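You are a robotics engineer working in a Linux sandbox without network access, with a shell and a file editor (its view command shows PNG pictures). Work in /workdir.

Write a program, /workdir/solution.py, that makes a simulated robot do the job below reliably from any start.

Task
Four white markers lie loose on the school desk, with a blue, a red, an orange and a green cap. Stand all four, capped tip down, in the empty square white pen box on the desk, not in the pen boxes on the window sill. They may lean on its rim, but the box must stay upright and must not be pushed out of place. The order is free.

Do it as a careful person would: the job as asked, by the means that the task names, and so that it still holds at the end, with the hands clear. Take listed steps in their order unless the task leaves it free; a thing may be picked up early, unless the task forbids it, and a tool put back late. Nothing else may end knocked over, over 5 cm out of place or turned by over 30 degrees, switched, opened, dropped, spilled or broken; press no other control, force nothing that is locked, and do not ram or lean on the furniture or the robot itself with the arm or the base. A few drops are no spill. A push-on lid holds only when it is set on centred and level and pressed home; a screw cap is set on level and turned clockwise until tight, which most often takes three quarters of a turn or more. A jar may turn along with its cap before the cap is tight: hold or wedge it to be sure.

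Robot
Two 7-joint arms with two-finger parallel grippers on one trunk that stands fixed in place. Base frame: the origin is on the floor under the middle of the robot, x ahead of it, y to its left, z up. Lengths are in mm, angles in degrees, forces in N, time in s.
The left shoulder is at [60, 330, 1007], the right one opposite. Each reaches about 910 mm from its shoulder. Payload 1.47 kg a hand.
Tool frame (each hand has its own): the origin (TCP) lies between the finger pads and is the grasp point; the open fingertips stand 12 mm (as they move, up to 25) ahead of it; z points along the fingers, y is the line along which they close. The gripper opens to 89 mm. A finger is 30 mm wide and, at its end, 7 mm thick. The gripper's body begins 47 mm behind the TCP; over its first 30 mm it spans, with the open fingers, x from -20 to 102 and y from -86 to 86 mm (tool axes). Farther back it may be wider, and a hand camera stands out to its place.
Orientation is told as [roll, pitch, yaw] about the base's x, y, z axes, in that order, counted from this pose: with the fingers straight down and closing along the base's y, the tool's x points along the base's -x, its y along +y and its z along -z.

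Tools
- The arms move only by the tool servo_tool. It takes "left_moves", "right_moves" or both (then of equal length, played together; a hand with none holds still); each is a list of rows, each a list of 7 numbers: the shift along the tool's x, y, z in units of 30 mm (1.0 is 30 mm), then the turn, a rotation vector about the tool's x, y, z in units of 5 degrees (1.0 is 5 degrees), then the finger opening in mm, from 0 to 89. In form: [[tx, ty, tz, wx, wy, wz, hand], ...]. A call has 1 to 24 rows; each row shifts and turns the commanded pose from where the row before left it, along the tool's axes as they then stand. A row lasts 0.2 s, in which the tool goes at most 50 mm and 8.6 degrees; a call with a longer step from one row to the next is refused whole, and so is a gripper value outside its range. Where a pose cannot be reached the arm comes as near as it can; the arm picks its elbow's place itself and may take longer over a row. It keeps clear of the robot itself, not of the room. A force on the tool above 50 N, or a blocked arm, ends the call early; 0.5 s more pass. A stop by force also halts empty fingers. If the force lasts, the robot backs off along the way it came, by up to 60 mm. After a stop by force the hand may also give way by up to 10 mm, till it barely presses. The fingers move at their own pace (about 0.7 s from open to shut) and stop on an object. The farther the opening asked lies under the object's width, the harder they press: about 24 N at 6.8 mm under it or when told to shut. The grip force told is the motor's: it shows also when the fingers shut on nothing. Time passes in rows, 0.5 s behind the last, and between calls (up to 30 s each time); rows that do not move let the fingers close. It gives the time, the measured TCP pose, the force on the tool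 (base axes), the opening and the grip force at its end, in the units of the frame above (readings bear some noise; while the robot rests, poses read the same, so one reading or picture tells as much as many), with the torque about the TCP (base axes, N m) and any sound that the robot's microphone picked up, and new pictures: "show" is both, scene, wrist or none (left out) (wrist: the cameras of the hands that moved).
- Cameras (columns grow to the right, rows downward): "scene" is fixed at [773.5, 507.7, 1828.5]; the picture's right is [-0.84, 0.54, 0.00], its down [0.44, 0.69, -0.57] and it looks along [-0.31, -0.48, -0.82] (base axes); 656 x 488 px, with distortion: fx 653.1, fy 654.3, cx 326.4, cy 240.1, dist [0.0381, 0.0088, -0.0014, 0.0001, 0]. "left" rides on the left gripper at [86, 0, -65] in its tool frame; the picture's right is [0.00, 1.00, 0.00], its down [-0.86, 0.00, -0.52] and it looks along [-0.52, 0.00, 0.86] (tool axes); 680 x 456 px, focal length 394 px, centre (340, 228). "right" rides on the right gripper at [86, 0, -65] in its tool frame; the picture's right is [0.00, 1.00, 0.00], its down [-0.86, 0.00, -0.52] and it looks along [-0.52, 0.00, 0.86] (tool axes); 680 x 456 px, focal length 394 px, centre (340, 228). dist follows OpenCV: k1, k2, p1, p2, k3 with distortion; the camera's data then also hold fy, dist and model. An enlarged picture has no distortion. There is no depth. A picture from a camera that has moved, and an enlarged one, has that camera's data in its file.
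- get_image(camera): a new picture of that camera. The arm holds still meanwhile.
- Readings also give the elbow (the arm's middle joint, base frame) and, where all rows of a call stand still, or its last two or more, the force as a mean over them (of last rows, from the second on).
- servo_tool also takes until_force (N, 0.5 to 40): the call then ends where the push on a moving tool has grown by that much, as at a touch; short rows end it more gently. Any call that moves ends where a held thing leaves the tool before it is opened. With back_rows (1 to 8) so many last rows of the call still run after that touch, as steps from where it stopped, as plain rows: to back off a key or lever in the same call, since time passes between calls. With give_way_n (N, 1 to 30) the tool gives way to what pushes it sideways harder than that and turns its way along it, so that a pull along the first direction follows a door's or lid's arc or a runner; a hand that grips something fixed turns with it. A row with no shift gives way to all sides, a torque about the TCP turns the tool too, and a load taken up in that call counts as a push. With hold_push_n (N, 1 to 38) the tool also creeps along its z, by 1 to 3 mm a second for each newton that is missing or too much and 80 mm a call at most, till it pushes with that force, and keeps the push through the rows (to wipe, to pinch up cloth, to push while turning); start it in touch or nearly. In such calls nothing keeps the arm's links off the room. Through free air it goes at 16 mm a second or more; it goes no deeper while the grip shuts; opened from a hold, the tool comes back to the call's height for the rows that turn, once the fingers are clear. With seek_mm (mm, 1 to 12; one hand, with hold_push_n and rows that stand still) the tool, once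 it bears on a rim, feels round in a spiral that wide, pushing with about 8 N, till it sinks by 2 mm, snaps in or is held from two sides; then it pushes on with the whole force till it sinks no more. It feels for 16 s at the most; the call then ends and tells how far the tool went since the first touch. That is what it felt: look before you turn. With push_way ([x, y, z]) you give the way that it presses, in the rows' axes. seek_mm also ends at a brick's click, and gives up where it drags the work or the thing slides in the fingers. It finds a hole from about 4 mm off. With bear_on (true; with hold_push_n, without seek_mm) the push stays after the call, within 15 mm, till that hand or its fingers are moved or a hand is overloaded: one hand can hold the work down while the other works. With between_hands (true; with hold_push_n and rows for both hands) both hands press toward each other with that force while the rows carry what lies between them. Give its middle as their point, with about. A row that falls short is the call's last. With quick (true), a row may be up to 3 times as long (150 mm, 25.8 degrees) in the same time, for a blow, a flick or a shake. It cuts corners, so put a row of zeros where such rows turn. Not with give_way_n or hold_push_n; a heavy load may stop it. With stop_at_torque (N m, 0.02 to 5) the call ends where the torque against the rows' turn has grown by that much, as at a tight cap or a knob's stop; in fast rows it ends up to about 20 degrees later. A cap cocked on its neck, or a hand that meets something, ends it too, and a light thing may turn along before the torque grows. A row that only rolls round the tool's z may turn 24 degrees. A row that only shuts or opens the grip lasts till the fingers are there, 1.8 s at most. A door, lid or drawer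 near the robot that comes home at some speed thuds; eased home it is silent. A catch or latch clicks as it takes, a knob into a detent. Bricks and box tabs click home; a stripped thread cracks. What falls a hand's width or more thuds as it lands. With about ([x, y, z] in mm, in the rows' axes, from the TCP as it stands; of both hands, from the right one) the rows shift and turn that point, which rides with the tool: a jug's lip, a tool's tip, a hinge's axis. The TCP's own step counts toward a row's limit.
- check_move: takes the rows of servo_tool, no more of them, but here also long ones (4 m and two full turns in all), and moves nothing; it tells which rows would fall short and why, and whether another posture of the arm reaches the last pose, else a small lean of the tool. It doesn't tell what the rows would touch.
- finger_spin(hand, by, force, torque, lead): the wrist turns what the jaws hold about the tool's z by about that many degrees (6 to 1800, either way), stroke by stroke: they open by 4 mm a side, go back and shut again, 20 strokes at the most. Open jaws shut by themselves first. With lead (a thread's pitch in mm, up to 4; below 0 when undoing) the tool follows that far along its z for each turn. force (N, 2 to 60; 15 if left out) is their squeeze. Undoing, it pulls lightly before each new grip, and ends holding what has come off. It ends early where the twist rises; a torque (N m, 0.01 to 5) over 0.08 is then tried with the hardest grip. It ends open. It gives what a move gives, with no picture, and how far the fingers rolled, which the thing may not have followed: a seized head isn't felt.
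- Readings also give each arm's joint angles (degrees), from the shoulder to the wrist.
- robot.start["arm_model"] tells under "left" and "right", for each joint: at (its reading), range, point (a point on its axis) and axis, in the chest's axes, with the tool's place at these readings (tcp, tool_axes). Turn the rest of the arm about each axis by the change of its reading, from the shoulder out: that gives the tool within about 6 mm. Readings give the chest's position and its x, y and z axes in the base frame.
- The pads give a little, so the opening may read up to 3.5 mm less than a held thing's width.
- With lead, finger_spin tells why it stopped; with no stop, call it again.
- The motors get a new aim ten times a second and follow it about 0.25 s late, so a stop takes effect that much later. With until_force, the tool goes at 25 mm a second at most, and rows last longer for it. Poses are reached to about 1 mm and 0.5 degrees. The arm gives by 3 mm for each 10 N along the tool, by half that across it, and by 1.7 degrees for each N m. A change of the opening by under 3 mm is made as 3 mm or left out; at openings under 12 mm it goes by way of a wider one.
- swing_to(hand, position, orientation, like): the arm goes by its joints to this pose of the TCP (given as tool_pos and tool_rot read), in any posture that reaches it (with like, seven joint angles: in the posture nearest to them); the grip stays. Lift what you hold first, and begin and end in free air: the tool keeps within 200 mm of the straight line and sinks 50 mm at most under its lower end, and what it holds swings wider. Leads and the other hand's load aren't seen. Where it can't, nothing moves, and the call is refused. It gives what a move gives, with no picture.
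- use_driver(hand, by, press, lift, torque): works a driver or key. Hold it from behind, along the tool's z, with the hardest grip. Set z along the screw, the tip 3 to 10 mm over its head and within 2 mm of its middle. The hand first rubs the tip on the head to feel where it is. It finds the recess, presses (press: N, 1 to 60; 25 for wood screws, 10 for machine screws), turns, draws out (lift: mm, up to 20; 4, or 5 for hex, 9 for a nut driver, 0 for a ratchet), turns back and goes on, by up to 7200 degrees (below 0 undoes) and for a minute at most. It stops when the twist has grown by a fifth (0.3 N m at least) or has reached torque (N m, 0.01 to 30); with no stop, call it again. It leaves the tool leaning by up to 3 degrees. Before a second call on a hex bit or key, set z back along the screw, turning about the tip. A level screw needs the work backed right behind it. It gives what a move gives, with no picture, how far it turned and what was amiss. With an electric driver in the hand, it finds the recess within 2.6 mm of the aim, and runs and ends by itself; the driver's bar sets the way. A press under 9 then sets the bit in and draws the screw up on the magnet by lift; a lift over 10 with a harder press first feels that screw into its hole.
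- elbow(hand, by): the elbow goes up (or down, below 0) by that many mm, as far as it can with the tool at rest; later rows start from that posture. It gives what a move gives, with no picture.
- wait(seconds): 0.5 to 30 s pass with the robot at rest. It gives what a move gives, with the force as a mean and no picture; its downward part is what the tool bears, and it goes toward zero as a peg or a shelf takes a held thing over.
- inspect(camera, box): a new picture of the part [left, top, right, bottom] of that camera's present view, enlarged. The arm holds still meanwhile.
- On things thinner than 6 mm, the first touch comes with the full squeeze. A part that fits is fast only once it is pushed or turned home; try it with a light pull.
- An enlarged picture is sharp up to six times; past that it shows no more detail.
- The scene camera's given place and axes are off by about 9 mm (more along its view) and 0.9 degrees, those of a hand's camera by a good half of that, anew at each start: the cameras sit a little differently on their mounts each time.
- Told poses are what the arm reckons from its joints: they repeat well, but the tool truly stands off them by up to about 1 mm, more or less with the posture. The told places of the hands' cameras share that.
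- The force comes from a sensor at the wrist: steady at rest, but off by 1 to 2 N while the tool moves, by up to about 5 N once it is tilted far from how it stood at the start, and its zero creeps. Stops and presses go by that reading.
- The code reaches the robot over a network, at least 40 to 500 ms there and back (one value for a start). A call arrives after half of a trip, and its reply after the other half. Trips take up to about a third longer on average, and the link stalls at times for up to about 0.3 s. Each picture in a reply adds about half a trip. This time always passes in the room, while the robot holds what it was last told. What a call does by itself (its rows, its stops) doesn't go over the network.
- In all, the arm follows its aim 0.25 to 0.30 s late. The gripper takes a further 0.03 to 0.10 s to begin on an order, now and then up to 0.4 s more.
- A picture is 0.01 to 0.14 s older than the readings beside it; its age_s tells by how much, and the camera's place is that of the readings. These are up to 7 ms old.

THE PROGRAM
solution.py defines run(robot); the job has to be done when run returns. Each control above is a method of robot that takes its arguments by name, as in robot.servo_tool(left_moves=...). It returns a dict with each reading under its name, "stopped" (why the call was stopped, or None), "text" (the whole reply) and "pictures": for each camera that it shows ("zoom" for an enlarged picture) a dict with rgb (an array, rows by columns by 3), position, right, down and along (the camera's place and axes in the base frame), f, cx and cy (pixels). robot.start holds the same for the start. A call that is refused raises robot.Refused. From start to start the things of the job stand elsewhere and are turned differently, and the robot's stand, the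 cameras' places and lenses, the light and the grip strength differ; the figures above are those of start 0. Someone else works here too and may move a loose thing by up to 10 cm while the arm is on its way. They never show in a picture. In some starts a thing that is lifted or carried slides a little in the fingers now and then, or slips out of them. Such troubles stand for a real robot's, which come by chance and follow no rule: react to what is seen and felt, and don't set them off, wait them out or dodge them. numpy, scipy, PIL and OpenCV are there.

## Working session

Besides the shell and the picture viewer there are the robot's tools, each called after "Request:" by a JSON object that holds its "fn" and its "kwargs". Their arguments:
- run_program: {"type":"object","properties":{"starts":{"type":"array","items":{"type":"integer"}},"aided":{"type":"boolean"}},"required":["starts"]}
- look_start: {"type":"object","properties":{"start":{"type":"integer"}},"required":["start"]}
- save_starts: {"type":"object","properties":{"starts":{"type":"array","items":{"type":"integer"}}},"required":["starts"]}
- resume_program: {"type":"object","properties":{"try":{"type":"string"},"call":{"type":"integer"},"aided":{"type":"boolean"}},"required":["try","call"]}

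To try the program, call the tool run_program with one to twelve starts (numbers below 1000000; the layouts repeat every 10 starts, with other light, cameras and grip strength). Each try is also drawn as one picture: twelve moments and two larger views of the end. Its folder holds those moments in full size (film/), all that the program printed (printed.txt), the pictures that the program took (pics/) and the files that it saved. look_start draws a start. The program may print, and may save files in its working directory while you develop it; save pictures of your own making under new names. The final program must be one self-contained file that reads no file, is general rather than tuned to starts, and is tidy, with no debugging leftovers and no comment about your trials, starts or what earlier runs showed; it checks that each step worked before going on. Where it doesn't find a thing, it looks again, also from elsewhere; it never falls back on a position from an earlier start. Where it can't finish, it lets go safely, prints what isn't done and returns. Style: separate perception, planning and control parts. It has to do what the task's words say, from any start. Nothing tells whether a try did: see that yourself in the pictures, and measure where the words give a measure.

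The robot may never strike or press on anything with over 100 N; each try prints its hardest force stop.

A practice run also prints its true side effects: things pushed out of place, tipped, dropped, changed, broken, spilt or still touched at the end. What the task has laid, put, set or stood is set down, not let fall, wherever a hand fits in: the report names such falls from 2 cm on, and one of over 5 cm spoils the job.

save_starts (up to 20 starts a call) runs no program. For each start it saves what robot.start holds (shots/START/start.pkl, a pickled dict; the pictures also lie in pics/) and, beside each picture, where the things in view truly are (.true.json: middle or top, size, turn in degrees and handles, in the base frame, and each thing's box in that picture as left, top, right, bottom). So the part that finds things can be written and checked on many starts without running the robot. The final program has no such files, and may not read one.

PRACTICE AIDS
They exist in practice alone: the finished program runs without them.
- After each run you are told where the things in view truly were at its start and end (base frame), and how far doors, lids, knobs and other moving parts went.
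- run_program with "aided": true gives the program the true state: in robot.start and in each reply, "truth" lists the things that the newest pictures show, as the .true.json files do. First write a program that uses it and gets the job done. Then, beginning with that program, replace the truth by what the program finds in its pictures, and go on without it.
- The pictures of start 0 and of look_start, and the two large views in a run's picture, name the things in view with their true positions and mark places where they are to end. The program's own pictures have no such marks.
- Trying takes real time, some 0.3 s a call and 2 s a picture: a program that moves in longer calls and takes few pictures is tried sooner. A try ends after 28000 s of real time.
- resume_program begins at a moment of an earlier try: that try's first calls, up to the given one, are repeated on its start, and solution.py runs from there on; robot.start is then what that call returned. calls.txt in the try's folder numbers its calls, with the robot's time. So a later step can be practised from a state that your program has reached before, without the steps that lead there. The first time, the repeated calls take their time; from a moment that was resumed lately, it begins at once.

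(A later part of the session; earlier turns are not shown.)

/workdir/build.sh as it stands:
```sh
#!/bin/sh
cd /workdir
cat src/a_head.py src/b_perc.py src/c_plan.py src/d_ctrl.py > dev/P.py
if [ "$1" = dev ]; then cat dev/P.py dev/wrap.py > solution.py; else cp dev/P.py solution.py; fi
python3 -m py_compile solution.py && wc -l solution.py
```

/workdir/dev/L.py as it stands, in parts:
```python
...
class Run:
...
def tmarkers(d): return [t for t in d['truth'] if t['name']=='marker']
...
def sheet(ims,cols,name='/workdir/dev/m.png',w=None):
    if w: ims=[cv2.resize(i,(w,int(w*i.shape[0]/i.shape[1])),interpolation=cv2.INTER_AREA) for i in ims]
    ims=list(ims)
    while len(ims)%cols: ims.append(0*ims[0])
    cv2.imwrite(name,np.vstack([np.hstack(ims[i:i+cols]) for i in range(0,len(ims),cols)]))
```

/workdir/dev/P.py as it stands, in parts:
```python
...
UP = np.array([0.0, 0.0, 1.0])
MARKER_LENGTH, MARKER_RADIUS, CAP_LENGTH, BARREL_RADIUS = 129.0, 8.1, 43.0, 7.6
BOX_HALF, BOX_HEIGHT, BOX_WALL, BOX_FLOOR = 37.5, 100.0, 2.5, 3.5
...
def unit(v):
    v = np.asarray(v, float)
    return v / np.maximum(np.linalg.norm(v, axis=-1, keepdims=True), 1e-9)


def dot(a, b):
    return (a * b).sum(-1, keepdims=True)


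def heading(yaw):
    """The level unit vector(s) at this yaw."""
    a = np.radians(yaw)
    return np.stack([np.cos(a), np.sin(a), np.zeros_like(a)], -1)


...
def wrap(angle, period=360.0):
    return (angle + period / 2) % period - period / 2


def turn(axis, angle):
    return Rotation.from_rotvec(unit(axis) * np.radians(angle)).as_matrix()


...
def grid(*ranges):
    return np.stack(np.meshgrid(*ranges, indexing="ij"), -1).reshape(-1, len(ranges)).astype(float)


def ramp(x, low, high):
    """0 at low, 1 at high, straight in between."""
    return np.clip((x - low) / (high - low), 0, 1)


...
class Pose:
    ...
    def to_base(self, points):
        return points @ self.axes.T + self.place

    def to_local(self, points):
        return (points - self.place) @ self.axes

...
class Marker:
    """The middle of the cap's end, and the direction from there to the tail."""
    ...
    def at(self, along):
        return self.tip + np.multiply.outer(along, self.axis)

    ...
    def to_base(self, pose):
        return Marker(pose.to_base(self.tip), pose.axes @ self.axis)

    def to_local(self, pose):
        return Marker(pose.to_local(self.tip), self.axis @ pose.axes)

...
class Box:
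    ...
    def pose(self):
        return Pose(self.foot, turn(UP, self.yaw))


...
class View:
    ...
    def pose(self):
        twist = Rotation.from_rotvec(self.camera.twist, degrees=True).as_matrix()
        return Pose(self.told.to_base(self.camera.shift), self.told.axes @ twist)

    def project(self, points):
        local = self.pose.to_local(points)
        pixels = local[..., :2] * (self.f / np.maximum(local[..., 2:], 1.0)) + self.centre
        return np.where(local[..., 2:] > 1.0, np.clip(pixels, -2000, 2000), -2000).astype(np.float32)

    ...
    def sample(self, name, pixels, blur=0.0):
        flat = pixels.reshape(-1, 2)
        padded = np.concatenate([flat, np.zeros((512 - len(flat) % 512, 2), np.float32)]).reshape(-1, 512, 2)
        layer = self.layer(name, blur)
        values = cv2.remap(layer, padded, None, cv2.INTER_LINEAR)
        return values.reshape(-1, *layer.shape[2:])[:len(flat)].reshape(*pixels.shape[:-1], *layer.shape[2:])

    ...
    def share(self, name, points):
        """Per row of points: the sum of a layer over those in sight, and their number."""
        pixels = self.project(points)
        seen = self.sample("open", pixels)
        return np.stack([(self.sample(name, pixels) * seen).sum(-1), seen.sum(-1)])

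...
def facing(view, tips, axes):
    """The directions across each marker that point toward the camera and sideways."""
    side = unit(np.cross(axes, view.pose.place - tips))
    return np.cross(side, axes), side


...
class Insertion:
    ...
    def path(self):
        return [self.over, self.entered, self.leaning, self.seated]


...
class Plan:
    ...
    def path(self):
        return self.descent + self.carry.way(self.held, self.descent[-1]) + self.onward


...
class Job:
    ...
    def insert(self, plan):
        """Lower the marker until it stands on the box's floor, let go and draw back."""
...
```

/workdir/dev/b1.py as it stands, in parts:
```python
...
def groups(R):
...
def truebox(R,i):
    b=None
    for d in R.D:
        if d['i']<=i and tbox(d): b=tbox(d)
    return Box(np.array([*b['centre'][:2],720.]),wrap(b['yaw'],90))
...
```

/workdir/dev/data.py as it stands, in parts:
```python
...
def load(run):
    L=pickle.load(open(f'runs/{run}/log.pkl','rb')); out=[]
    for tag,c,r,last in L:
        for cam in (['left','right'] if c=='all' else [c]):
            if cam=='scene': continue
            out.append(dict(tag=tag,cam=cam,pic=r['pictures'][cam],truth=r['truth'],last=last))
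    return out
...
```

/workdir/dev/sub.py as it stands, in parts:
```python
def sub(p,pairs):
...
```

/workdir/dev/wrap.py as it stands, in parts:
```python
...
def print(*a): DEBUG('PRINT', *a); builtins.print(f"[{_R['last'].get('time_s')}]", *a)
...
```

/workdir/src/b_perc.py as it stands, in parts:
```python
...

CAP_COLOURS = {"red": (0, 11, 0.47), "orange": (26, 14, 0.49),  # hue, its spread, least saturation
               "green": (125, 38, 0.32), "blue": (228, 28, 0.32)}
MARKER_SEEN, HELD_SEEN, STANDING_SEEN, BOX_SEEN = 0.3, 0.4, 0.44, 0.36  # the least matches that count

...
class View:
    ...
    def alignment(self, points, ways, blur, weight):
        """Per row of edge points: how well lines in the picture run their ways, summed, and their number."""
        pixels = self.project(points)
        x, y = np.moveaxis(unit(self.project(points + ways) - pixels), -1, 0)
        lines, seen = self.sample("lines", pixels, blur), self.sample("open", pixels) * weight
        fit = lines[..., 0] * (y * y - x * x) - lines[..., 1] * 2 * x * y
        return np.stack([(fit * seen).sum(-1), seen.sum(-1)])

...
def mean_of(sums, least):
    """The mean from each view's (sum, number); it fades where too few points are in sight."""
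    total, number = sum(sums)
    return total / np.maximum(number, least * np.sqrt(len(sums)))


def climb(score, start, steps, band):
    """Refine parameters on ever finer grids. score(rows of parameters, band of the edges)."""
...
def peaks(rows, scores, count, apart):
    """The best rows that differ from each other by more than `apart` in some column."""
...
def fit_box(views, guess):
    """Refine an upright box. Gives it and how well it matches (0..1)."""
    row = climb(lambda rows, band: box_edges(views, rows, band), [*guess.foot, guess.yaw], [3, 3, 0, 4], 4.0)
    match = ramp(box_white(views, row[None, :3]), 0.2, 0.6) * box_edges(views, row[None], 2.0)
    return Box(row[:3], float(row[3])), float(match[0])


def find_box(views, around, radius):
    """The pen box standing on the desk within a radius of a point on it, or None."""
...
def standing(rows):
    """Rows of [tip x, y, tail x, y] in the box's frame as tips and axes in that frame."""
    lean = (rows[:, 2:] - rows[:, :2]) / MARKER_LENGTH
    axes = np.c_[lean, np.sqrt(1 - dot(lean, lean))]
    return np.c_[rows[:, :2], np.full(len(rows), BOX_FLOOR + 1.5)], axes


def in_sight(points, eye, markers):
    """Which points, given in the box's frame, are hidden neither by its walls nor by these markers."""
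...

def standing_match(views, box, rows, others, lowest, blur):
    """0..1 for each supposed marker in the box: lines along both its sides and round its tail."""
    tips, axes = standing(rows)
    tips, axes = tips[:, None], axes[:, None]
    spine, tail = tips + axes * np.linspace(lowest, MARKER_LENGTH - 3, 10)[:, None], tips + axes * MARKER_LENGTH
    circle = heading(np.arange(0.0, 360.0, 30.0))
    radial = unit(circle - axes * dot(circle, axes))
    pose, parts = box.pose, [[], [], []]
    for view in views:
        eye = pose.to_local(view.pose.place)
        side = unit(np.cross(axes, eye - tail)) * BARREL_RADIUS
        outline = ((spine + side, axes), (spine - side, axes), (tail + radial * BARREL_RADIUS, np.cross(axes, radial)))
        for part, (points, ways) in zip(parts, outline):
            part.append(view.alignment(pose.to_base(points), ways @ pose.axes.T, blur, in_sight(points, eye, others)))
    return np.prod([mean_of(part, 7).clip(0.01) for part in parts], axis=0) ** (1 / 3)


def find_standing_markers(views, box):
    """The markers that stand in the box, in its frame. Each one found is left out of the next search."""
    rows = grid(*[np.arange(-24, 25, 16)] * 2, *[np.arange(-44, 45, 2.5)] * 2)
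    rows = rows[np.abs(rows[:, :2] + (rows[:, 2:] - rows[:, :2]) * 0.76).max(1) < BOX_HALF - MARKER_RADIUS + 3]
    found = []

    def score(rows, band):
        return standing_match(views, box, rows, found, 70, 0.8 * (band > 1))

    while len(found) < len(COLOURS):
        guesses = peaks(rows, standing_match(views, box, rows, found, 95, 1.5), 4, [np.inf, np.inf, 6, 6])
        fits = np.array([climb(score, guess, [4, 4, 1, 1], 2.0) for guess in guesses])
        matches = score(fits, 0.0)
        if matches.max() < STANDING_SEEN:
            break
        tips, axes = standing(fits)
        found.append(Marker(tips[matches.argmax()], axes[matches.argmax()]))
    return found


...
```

View /workdir/dev/m.png

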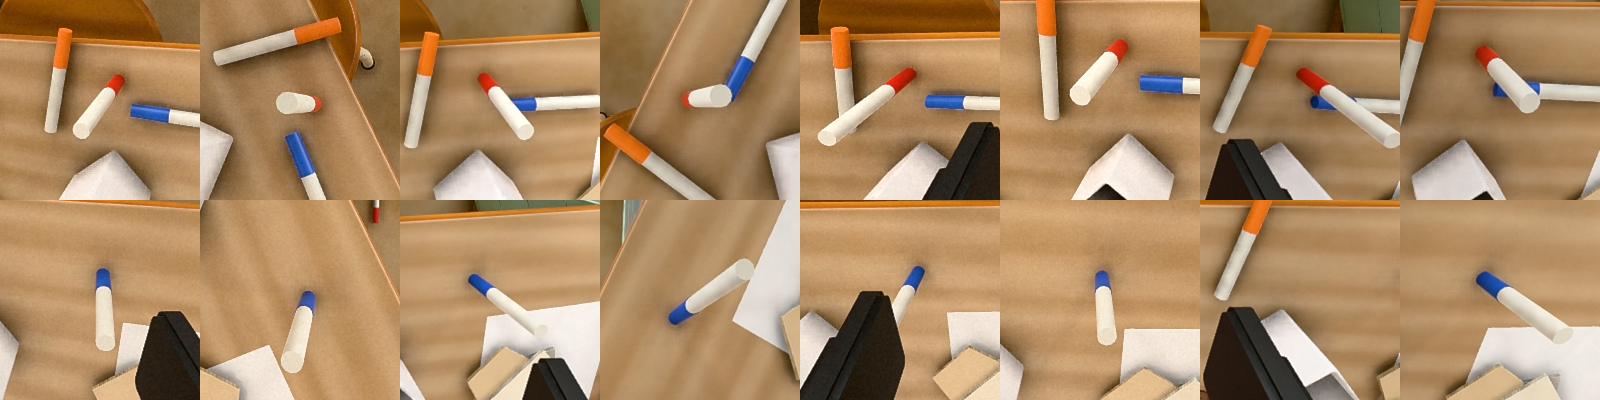

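```bash
cd /workdir/dev; cat > b4.py <<'EOF'
from b1 import *
R=Run('009_start25')
ds=[d for d in R.D if 44<=d['i']<=70]
m=Marker(np.array([601.6,7.2,718.3]),UP)
print([c.white for c in R.cams.values()])
for d in ds:
    v=d['v']; near,side=facing(v,m.tip,m.axis)
    p=m.at(np.linspace(4,37,8))+near*7+side*np.tile([-3.5,3.5],4)[:,None]
    c=v.sample('colour',v.project(p),0.8); h=cv2.cvtColor(c[None],cv2.COLOR_RGB2HSV)[0]
    print(d['i'],'angle',round(np.degrees(np.arccos(unit(v.pose.place-m.at(20.))@UP))),wrap(h[:,0]).round(),h[:,1].round(1),v.share('red',p[None]).ravel().round(1))
EOF
python3 b4.py
```

```text
[array([1.0446275, 1.0011859, 0.9541865], dtype=float32), array([1.0183295 , 0.9977507 , 0.98391974], dtype=float32)]
44 angle 25 [16. 12. 12.  9. 11.  9. 10.  8.] [0.8 0.9 1.  0.9 0.9 0.9 0.9 0.9] [4.6 8. ]
46 angle 9 [14. 13. 13. 12. 12. 11. 13. 11.] [0.8 0.8 0.8 0.7 0.7 0.6 0.5 0.4] [1.9 8. ]
50 angle 27 [12. 11. 10. 11.  9. 10.  9.  9.] [0.9 1.  0.9 1.  0.9 1.  0.9 0.9] [5.2 8. ]
52 angle 10 [15. 16. 13. 14. 12. 13. 12. 13.] [0.8 0.8 0.8 0.8 0.8 0.8 0.6 0.6] [1.5 8. ]
56 angle 39 [16.  8. 11.  9. 10.  8.  9.  7.] [0.9 1.  1.  1.  1.  1.  1.  0.9] [5.8 8. ]
58 angle 22 [16. 11. 13. 10. 13. 10. 12.  9.] [0.9 0.9 0.9 0.9 0.9 0.9 0.9 0.9] [3.6 8. ]
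62 angle 41 [10.  9.  8.  9.  8.  9.  8.  9.] [0.9 1.  1.  1.  1.  1.  1.  1. ] [6.8 8. ]
64 angle 24 [13. 13. 11. 12. 10. 12.  9. 10.] [0.9 1.  0.9 1.  0.9 1.  0.9 0.9] [3.8 8. ]
68 angle 23 [29. 14. 16. 14. 14. 12. 15.  0.] [0.7 1.  0.9 1.  0.9 1.  0.9 0. ] [0. 6.]
70 angle 19 [31.  0.  0.  0.  0.  0.  0.  0.] [0.6 0.  0.  0.  0.  0.  0.  0. ] [0. 1.]
```

```bash
cd /workdir/dev; cat > b5.py <<'EOF'
from b1 import *
import glob,os
for run in sorted(os.path.basename(os.path.dirname(p)) for p in glob.glob('../runs/00[89]*/log.pkl')):
    R=Run(run); s=run
    V=[d['v'] for d in R.D if d['st'].startswith('look_round')]
    for col in('red','orange'):
        m=R.scene.loose[col]; H=[]
        for v in V:
            near,side=facing(v,m.tip,m.axis)
            p=m.at(np.linspace(4,37,8))+near*7+side*np.tile([-3.5,3.5],4)[:,None]
            if v.sample('open',v.project(p)).min()<1: continue
            c=v.sample('colour',v.project(p),0.8); H.append(cv2.cvtColor(c[None],cv2.COLOR_RGB2HSV)[0])
        H=np.concatenate(H); s+=f" {col} hue {np.percentile(wrap(H[:,0]),[5,50,95]).round()} sat {np.percentile(H[:,1],[5,50]).round(2)}"
    print(s)
EOF
python3 b5.py
```

```text
008_start0 red hue [2. 3. 3.] sat [0.79 0.86] orange hue [26. 26. 27.] sat [0.88 0.89]
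008_start1 red hue [3. 3. 3.] sat [0.73 0.81] orange hue [21. 22. 23.] sat [0.69 0.72]
008_start14 red hue [2. 2. 3.] sat [0.66 0.72] orange hue [19. 20. 22.] sat [0.54 0.59]
008_start2 red hue [2. 3. 3.] sat [0.71 0.76] orange hue [22. 23. 25.] sat [0.68 0.74]
008_start3 red hue [-0.  0.  1.] sat [0.78 0.81] orange hue [23. 24. 25.] sat [0.8  0.83]
008_start5 red hue [2. 2. 3.] sat [0.78 0.81] orange hue [24. 25. 26.] sat [0.78 0.81]
008_start6 red hue [0. 1. 3.] sat [0.72 0.77] orange hue [23. 25. 38.] sat [0.69 0.78]
008_start7 red hue [-0.  0.  1.] sat [0.77 0.8 ] orange hue [24. 25. 25.] sat [0.8  0.84]
008_start8 red hue [3. 4. 5.] sat [0.83 0.88] orange hue [26. 27. 28.] sat [0.88 0.92]
008_start9 red hue [2. 2. 3.] sat [0.63 0.71] orange hue [20. 22. 23.] sat [0.63 0.67]
009_start20 red hue [1. 1. 1.] sat [0.64 0.69] orange hue [21. 22. 24.] sat [0.6  0.64]
009_start21 red hue [2. 2. 3.] sat [0.73 0.75] orange hue [21. 23. 28.] sat [0.68 0.72]
009_start22 red hue [0. 0. 1.] sat [0.72 0.75] orange hue [22. 24. 24.] sat [0.74 0.79]
009_start23 red hue [1. 2. 4.] sat [0.61 0.67] orange hue [16. 24. 26.] sat [0.42 0.49]
009_start24 red hue [0. 1. 1.] sat [0.68 0.74] orange hue [22. 23. 24.] sat [0.65 0.74]
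009_start25 red hue [5. 6. 6.] sat [0.82 0.87] orange hue [25. 26. 27.] sat [0.83 0.89]
009_start26 red hue [3. 4. 5.] sat [0.68 0.74] orange hue [20. 21. 22.] sat [0.6  0.65]
009_start27 red hue [4. 5. 6.] sat [0.84 0.87] orange hue [25. 26. 26.] sat [0.82 0.85]
009_start28 red hue [2. 2. 3.] sat [0.79 0.82] orange hue [24. 25. 26.] sat [0.82 0.86]
009_start8 red hue [3. 4. 5.] sat [0.85 0.88] orange hue [26. 27. 28.] sat [0.88 0.92]
```

```bash
cd /workdir; cat dev/sub.py; python3 - <<'EOF'
import sys; sys.path.insert(0,'dev')
from sub import sub
sub('src/b_perc.py',[('"red": (0, 11, 0.47), "orange": (26, 14, 0.49)','"red": (3, 13, 0.47), "orange": (28, 12, 0.47)'),
('= 0.3, 0.4, 0.44, 0.36','= 0.25, 0.4, 0.44, 0.36')])
EOF
./build.sh dev; cd dev; cat > b6.py <<'EOF'
from b1 import *
import glob,os
P.STANDING_SEEN=0.2
def fs(views,box):
    rows = grid(*[np.arange(-24, 25, 16)] * 2, *[np.arange(-44, 45, 2.5)] * 2)
    rows = rows[np.abs(rows[:, :2] + (rows[:, 2:] - rows[:, :2]) * 0.76).max(1) < BOX_HALF - MARKER_RADIUS + 3]
    found=[];ms=[]
    score=lambda rows,band: standing_match(views, box, rows, found, 70, 0.8 * (band > 1))
    while len(found)<5:
        guesses = peaks(rows, standing_match(views, box, rows, found, 95, 1.5), 4, [np.inf, np.inf, 6, 6])
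        fits = np.array([climb(score, guess, [4, 4, 1, 1], 2.0) for guess in guesses]); matches=score(fits,0.)
        tips,axes=standing(fits); found.append(Marker(tips[matches.argmax()],axes[matches.argmax()])); ms.append(matches.max())
        if ms[-1]<0.3: break
    return found,ms
if __name__=='__main__':
 for run in sys.argv[1:]:
    R=Run(run); print(run); box=R.scene.box; n=0
    for kind,ds in groups(R):
        V=[d['v'] for d in ds]
        if kind in('side','aim'): last=V[:1]
        if kind=='over' and n<5:
            n+=1
            V=V[:2]
            box=find_box(last,box.foot,130) or box
            b,m=fit_box(V,box); t=truebox(R,ds[0]['i'])
            T=np.array([x['centre'] for x in tmarkers(ds[1]) if np.linalg.norm(np.array(x['centre'])[:2]-t.foot[:2])<45 and x['centre'][2]<800]).reshape(-1,3)
            F,ms=fs(V,b)
            e=[(np.linalg.norm((T-f.to_base(b.pose).middle)[:,:2],axis=1).min() if len(T) else 99) for f in F]
            print('  ',ds[0]['i'],(b.foot-t.foot)[:2].round(1),round(wrap(b.yaw-t.yaw,90),1),'n',len(T),' '.join(f'{a:.2f}/{x:.0f}' for a,x in zip(ms,e)))
EOF
time python3 b6.py 009_start8 009_start2{0,1,2,3,4,5,6,7,8}
```

```text
def sub(p,pairs):
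    p='/workdir/'+p; s=open(p).read()
    for a,b in pairs:
        if isinstance(a,tuple):
            i=s.index(a[0]); j=s.index(a[1],i) if a[1] else len(s); s=s[:i]+b+s[j:]
        else:
            assert s.count(a)==1,(p,a,s.count(a)); s=s.replace(a,b)
    open(p,'w').write(s)
1493 solution.py
009_start8
   52 [-0.4 -0.7] 0.5 n 1 0.81/0 0.39/10 0.40/48 0.46/65 0.42/33
   114 [-0.7 -1.6] -0.5 n 2 0.83/1 0.83/2 0.40/8 0.46/23 0.48/11
   146 [-0.9 -1.1] 0.5 n 3 0.79/1 0.70/2 0.67/1 0.44/29 0.58/26
   200 [-0.9 -1.2] 0.3 n 4 0.75/1 0.70/2 0.68/4 0.63/8 0.56/26
009_start20
   83 [-1.1 -1.5] -0.3 n 1 0.70/4 0.45/31 0.52/47 0.42/9 0.44/26
   117 [-1.  -0.8] 0.0 n 2 0.77/1 0.70/2 0.44/6 0.44/52 0.40/41
   176 [-2.  -0.4] 0.0 n 3 0.82/3 0.79/2 0.49/2 0.45/23 0.41/6
   208 [-1.8 -0.4] -0.3 n 4 0.83/3 0.81/1 0.62/2 0.44/21 0.46/2
009_start21
   52 [-0.2  1.3] 0.7 n 1 0.77/3 0.38/63 0.50/46 0.36/24 0.51/39
   84 [-0.7  1. ] 0.8 n 2 0.74/4 0.64/1 0.45/35 0.37/46 0.37/31
   116 [-1.   1.9] -0.2 n 3 0.85/1 0.84/2 0.57/2 0.46/20 0.49/18
   148 [-1.2  2.2] 0.0 n 4 0.87/2 0.85/2 0.67/2 0.53/1 0.52/19
009_start22
   52 [-0.   1.2] 0.3 n 1 0.77/2 0.37/38 0.52/32 0.42/61 0.40/26
   84 [-0.1  1.1] 0.2 n 2 0.75/1 0.73/2 0.39/18 0.39/47 0.43/38
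   118 [0.1 0.6] 0.2 n 3 0.82/0 0.81/1 0.54/2 0.52/38 0.41/5
   150 [-0.3  0.9] 0.3 n 4 0.82/1 0.78/2 0.61/5 0.54/2 0.35/6
009_start23
   54 [ 0.  -0.8] 0.3 n 1 0.79/1 0.43/66 0.42/48 0.42/53 0.38/32
   110 [ 0.3 -0.6] 0.0 n 2 0.81/1 0.81/1 0.50/15 0.47/37 0.43/29
   163 [ 0.  -0.3] 0.8 n 3 0.85/1 0.83/0 0.77/4 0.50/43 0.45/16
009_start24
   54 [-0.7  1. ] -0.2 n 1 0.76/1 0.43/22 0.37/25 0.35/37 0.35/60
   86 [0.8 2.5] 0.5 n 2 0.60/2 0.58/4 0.57/9 0.39/32 0.36/16
   142 [0.2 3. ] 2.0 n 3 0.71/5 0.63/4 0.71/6 0.59/40 0.55/9
009_start25
   73 [-0.9  3.1] 0.0 n 0 0.36/99 0.40/99 0.37/99 0.33/99 0.40/99
   133 [-0.6  3.5] 0.2 n 0 0.36/99 0.32/99 0.38/99 0.35/99 0.30/99
   201 [-0.5  3.4] 0.2 n 1 0.83/3 0.40/20 0.38/46 0.34/58 0.42/66
   240 [-0.8  3.2] -0.2 n 2 0.78/3 0.80/6 0.44/5 0.39/31 0.37/38
   285 [-0.8  3.1] -0.3 n 2 0.83/3 0.81/6 0.41/5 0.38/18 0.32/30
009_start26
   54 [-0.9 -0.9] -0.5 n 1 0.78/3 0.39/27 0.30/14
   88 [-1.4 -1.2] -0.7 n 2 0.81/1 0.79/1 0.46/26 0.49/18 0.50/43
   144 [-1.3 -1.4] -0.7 n 3 0.80/2 0.79/3 0.76/2 0.47/24 0.44/31
   182 [-0.9 -1.2] -0.3 n 4 0.79/3 0.76/4 0.75/1 0.55/12 0.44/41
009_start27
   52 [-0.3  1.1] 0.5 n 1 0.71/6 0.42/39 0.62/35 0.42/30 0.53/16
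   86 [-0.8 -1.2] 0.0 n 2 0.81/2 0.81/2 0.37/19 0.36/42 0.36/49
   124 [-0.8 -0.2] 0.5 n 3 0.71/8 0.64/2 0.65/8 0.43/21 0.42/43
   156 [-1.3 -1.4] -0.2 n 4 0.82/1 0.77/1 0.58/15 0.58/16 0.55/18
009_start28
   52 [ 1.3 -0.3] 0.5 n 1 0.84/2 0.43/44 0.49/44 0.42/19 0.33/50
   84 [ 0.8 -0.4] 0.8 n 2 0.78/1 0.69/5 0.36/5 0.32/24 0.40/44
   141 [ 1.5 -0.5] -0.2 n 3 0.86/1 0.78/1 0.61/17 0.41/27 0.45/38
   173 [ 1.7 -0.2] 0.8 n 4 0.89/2 0.85/1 0.57/10 0.63/4 0.56/20
real	3m41.925s
user	3m49.889s
sys	0m2.618s
```

```bash
cd /workdir/dev; cat > b7.py <<'EOF'
from b6 import *
# cache of overhead groups: views, box, truth centres
C=[]
for run in ['009_start8']+[f'009_start2{i}' for i in range(9)]:
    R=Run(run); box=R.scene.box; n=0
    for kind,ds in groups(R):
        V=[d['v'] for d in ds]
        if kind in('side','aim'): last=V[:1]
        if kind=='over' and n<5:
            n+=1; V=V[:2]
            box=find_box(last,box.foot,130) or box
            b,m=fit_box(V,box); t=truebox(R,ds[0]['i'])
            T=[x for x in tmarkers(ds[1]) if np.linalg.norm(np.array(x['centre'])[:2]-t.foot[:2])<45 and x['centre'][2]<800]
            for v in V: v.layers={}
            C.append((run,ds[0]['i'],V,b,t,T))
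pickle.dump(C,open('over.pkl','wb'))
EOF
python3 b7.py; cat > b8.py <<'EOF'
from b6 import *
C=pickle.load(open('over.pkl','rb'))
def show(sel,f=fs):
    ims=[[],[]]
    for run,i,V,b,t,T in C:
        if (run[9:],i) in sel:
            F,ms=f(V,b)
            for k,v in enumerate(V):
                c=v.project(b.foot+UP*100).astype(int); x0=np.clip(c[0]-120,0,440); y0=np.clip(c[1]-120,0,216)
                im=cv2.resize(bgr(v)[y0:y0+240,x0:x0+240],None,fx=1.5,fy=1.5,interpolation=cv2.INTER_CUBIC)
                for m,s in zip(F,ms):
                    if s>0.45*0:
                        mb=m.to_base(b.pose); p=(v.project(mb.at(np.array([70.,129.])))+.5-[x0,y0])*1.5
                        cv2.line(im,tuple(p[0].astype(int).tolist()),tuple(p[1].astype(int).tolist()),(0,200,0),1); cv2.putText(im,f'{s:.2f}'[1:],tuple(p[1].astype(int).tolist()),0,0.5,(0,0,255),1)
                ims[k].append(im)
    sheet(ims[0]+ims[1],len(ims[0]))
if __name__=='__main__':
    print(C[0][5])
    show({('27',52),('8',146),('20',208),('27',156),('24',142)})
EOF
python3 b8.py
```

```text
[{'name': 'marker', 'centre': [652.0, 41.0, 789.0], 'size': [16.0, 16.0, 129.0], 'yaw': -5.0, 'tilt': 166, 'foot_top_z': [723.0, 854.0]}]
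```

View /workdir/dev/m.png

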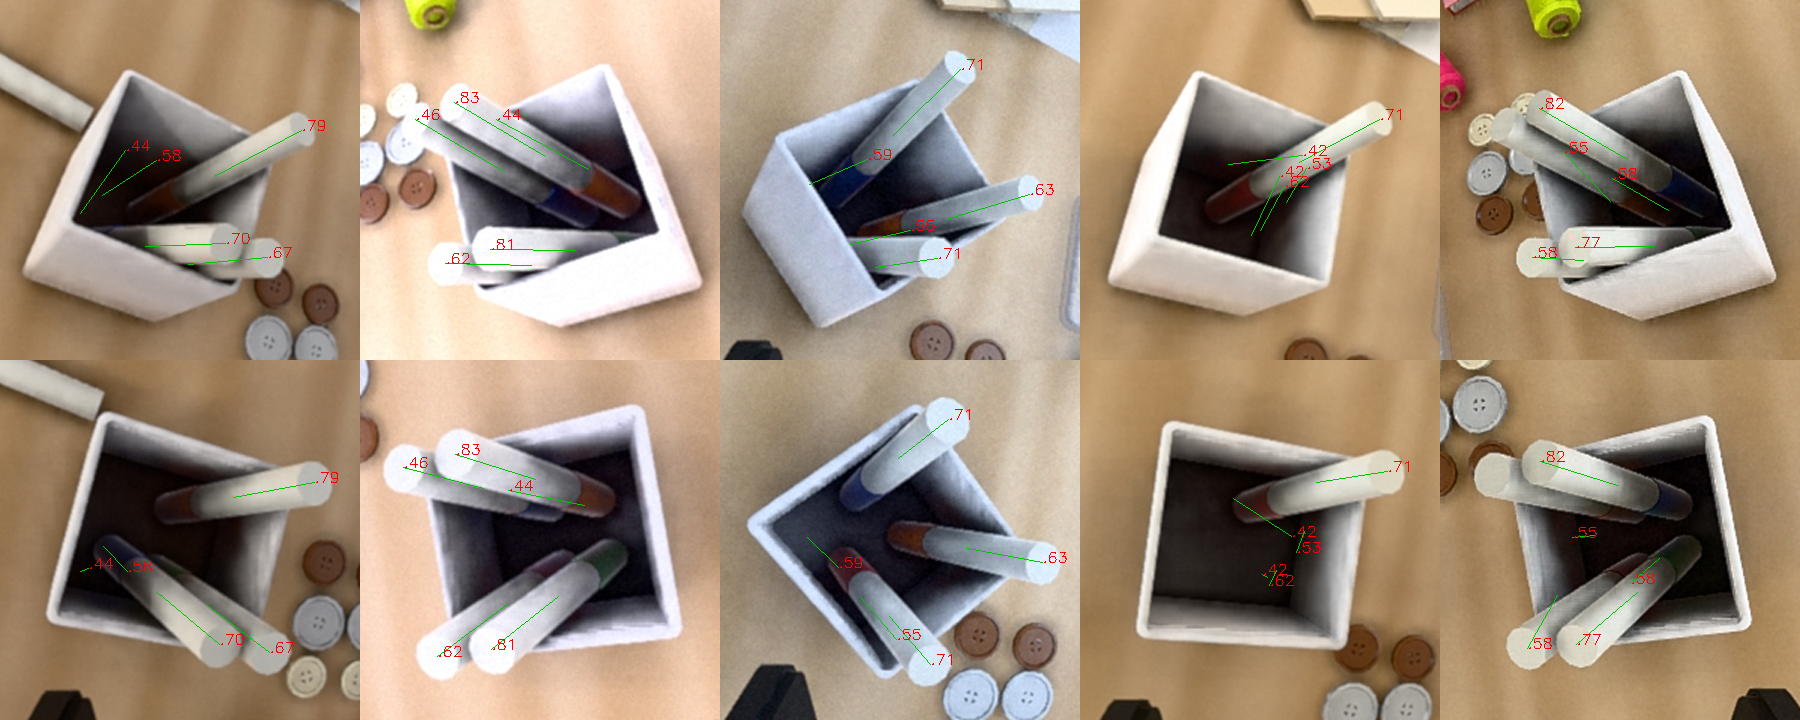

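```bash
cd /workdir; python3 - <<'EOF'
import sys; sys.path.insert(0,'dev')
from sub import sub
sub('src/b_perc.py',[(('def standing_match','def find_standing_markers'),'''def as_bright_as_rim(view, box, points):
    """0..1 for points given in the box's frame: whether they look as bright as its rim."""
    side = grid([BOX_HALF - BOX_WALL / 2], np.linspace(-30, 30, 7), [BOX_HEIGHT])
    rim = np.concatenate([side @ turn(UP, yaw) for yaw in (0, 90, 180, 270)])
    shade, rim_shade = (view.sample("colour", view.project(box.pose.to_base(p))).min(-1) for p in (points, rim))
    return ramp(shade / (np.percentile(rim_shade, 30) + 1), 0.65, 0.9)


def standing_match(views, box, rows, others, lowest, blur):
    """0..1 for each supposed marker in the box: a bright tail, and lines round it and along both sides."""
    tips, axes = standing(rows)
    tips, axes = tips[:, None], axes[:, None]
    spine, tail = tips + axes * np.linspace(lowest, MARKER_LENGTH - 3, 10)[:, None], tips + axes * MARKER_LENGTH
    circle = heading(np.arange(0.0, 360.0, 30.0))
    radial = unit(circle - axes * dot(circle, axes))
    pose, parts, bright = box.pose, [[], [], []], []
    for view in views:
        eye = pose.to_local(view.pose.place)
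        side = unit(np.cross(axes, eye - tail)) * BARREL_RADIUS
        edges = (spine + side, axes), (spine - side, axes), (tail + radial * BARREL_RADIUS, np.cross(axes, radial))
        for part, (points, ways) in zip(parts, edges):
            part.append(view.alignment(pose.to_base(points), ways @ pose.axes.T, blur, in_sight(points, eye, others)))
        bright.append(as_bright_as_rim(view, box, tail + radial * 5).mean(-1))
    left, right, end = (mean_of(part, 7).clip(0.01) for part in parts)
    return np.sqrt(end * np.sqrt(left * right)) * np.min(bright, axis=0)


''')])
EOF
./build.sh dev; cd dev; cat > b9.py <<'EOF'
from b8 import *
tr=[];fa=[]
for run,i,V,b,t,T in C:
    T=np.array([x['centre'] for x in T]).reshape(-1,3)
    F,ms=fs(V,b)
    e=[(np.linalg.norm((T-f.to_base(b.pose).middle)[:,:2],axis=1).min() if len(T) else 99) for f in F]
    tr+=ms[:len(T)]; fa+=ms[len(T):]
    print(run[9:],i,'n',len(T),' '.join(f'{a:.2f}/{x:.0f}' for a,x in zip(ms,e)),end=' | ')
    for v in V: v.layers={}
print();print(np.sort(tr)[:10].round(2),np.sort(fa)[-10:].round(2))
EOF
time python3 b9.py
```

```text
1503 solution.py
8 52 n 1 0.79/1 0.22/37 | 8 114 n 2 0.81/1 0.80/2 0.37/8 0.15/14 | 8 146 n 3 0.76/1 0.66/2 0.68/4 0.11/10 | 8 200 n 4 0.71/1 0.66/2 0.69/4 0.64/8 0.09/15 | 20 83 n 1 0.75/1 0.23/25 | 20 117 n 2 0.77/2 0.72/3 0.15/16 | 20 176 n 3 0.81/3 0.80/2 0.54/5 0.14/16 | 20 208 n 4 0.81/3 0.79/1 0.64/2 0.50/7 0.10/18 | 21 52 n 1 0.78/4 0.19/26 | 21 84 n 2 0.76/4 0.68/4 0.15/22 | 21 116 n 3 0.85/2 0.83/1 0.63/1 0.14/15 | 21 148 n 4 0.86/2 0.83/2 0.71/2 0.58/1 0.12/5 | 22 52 n 1 0.79/1 0.09/7 | 22 84 n 2 0.78/1 0.74/2 0.13/8 | 22 118 n 3 0.82/1 0.81/1 0.61/2 0.09/5 | 22 150 n 4 0.82/2 0.78/2 0.68/2 0.61/3 0.09/6 | 23 54 n 1 0.80/1 0.13/30 | 23 110 n 2 0.83/1 0.77/3 0.12/20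 | 23 163 n 3 0.80/1 0.79/0 0.78/2 0.21/18 | 24 54 n 1 0.76/2 0.16/19 | 24 86 n 2 0.60/4 0.59/4 0.15/9 | 24 142 n 3 0.73/6 0.67/6 0.71/6 0.23/26 | 25 73 n 0 0.13/99 | 25 133 n 0 0.10/99 | 25 201 n 1 0.81/3 0.16/29 | 25 240 n 2 0.77/3 0.77/6 0.20/14 | 25 285 n 2 0.81/3 0.78/6 0.20/13 | 26 54 n 1 0.78/3 0.11/30 | 26 88 n 2 0.82/1 0.81/2 0.09/18 | 26 144 n 3 0.79/3 0.78/2 0.76/2 0.18/20 | 26 182 n 4 0.76/3 0.75/3 0.75/2 0.50/6 0.17/17 | 27 52 n 1 0.69/5 0.30/28 | 27 86 n 2 0.80/2 0.60/2 0.24/5 | 27 124 n 3 0.72/6 0.57/2 0.67/7 0.29/27 | 27 156 n 4 0.75/1 0.73/0 0.60/13 0.47/2 0.14/14 | 28 52 n 1 0.84/2 0.12/25 | 28 84 n 2 0.77/1 0.70/5 0.17/28 | 28 141 n 3 0.80/2 0.74/2 0.57/9 0.11/8 | 28 173 n 4 0.88/2 0.82/2 0.67/1 0.60/2 0.10/21 | 
[0.47 0.5  0.5  0.54 0.57 0.57 0.58 0.59 0.6  0.6 ] [0.2  0.2  0.21 0.22 0.23 0.23 0.24 0.29 0.3  0.37]
real	1m37.658s
user	1m30.484s
sys	0m8.203s
```

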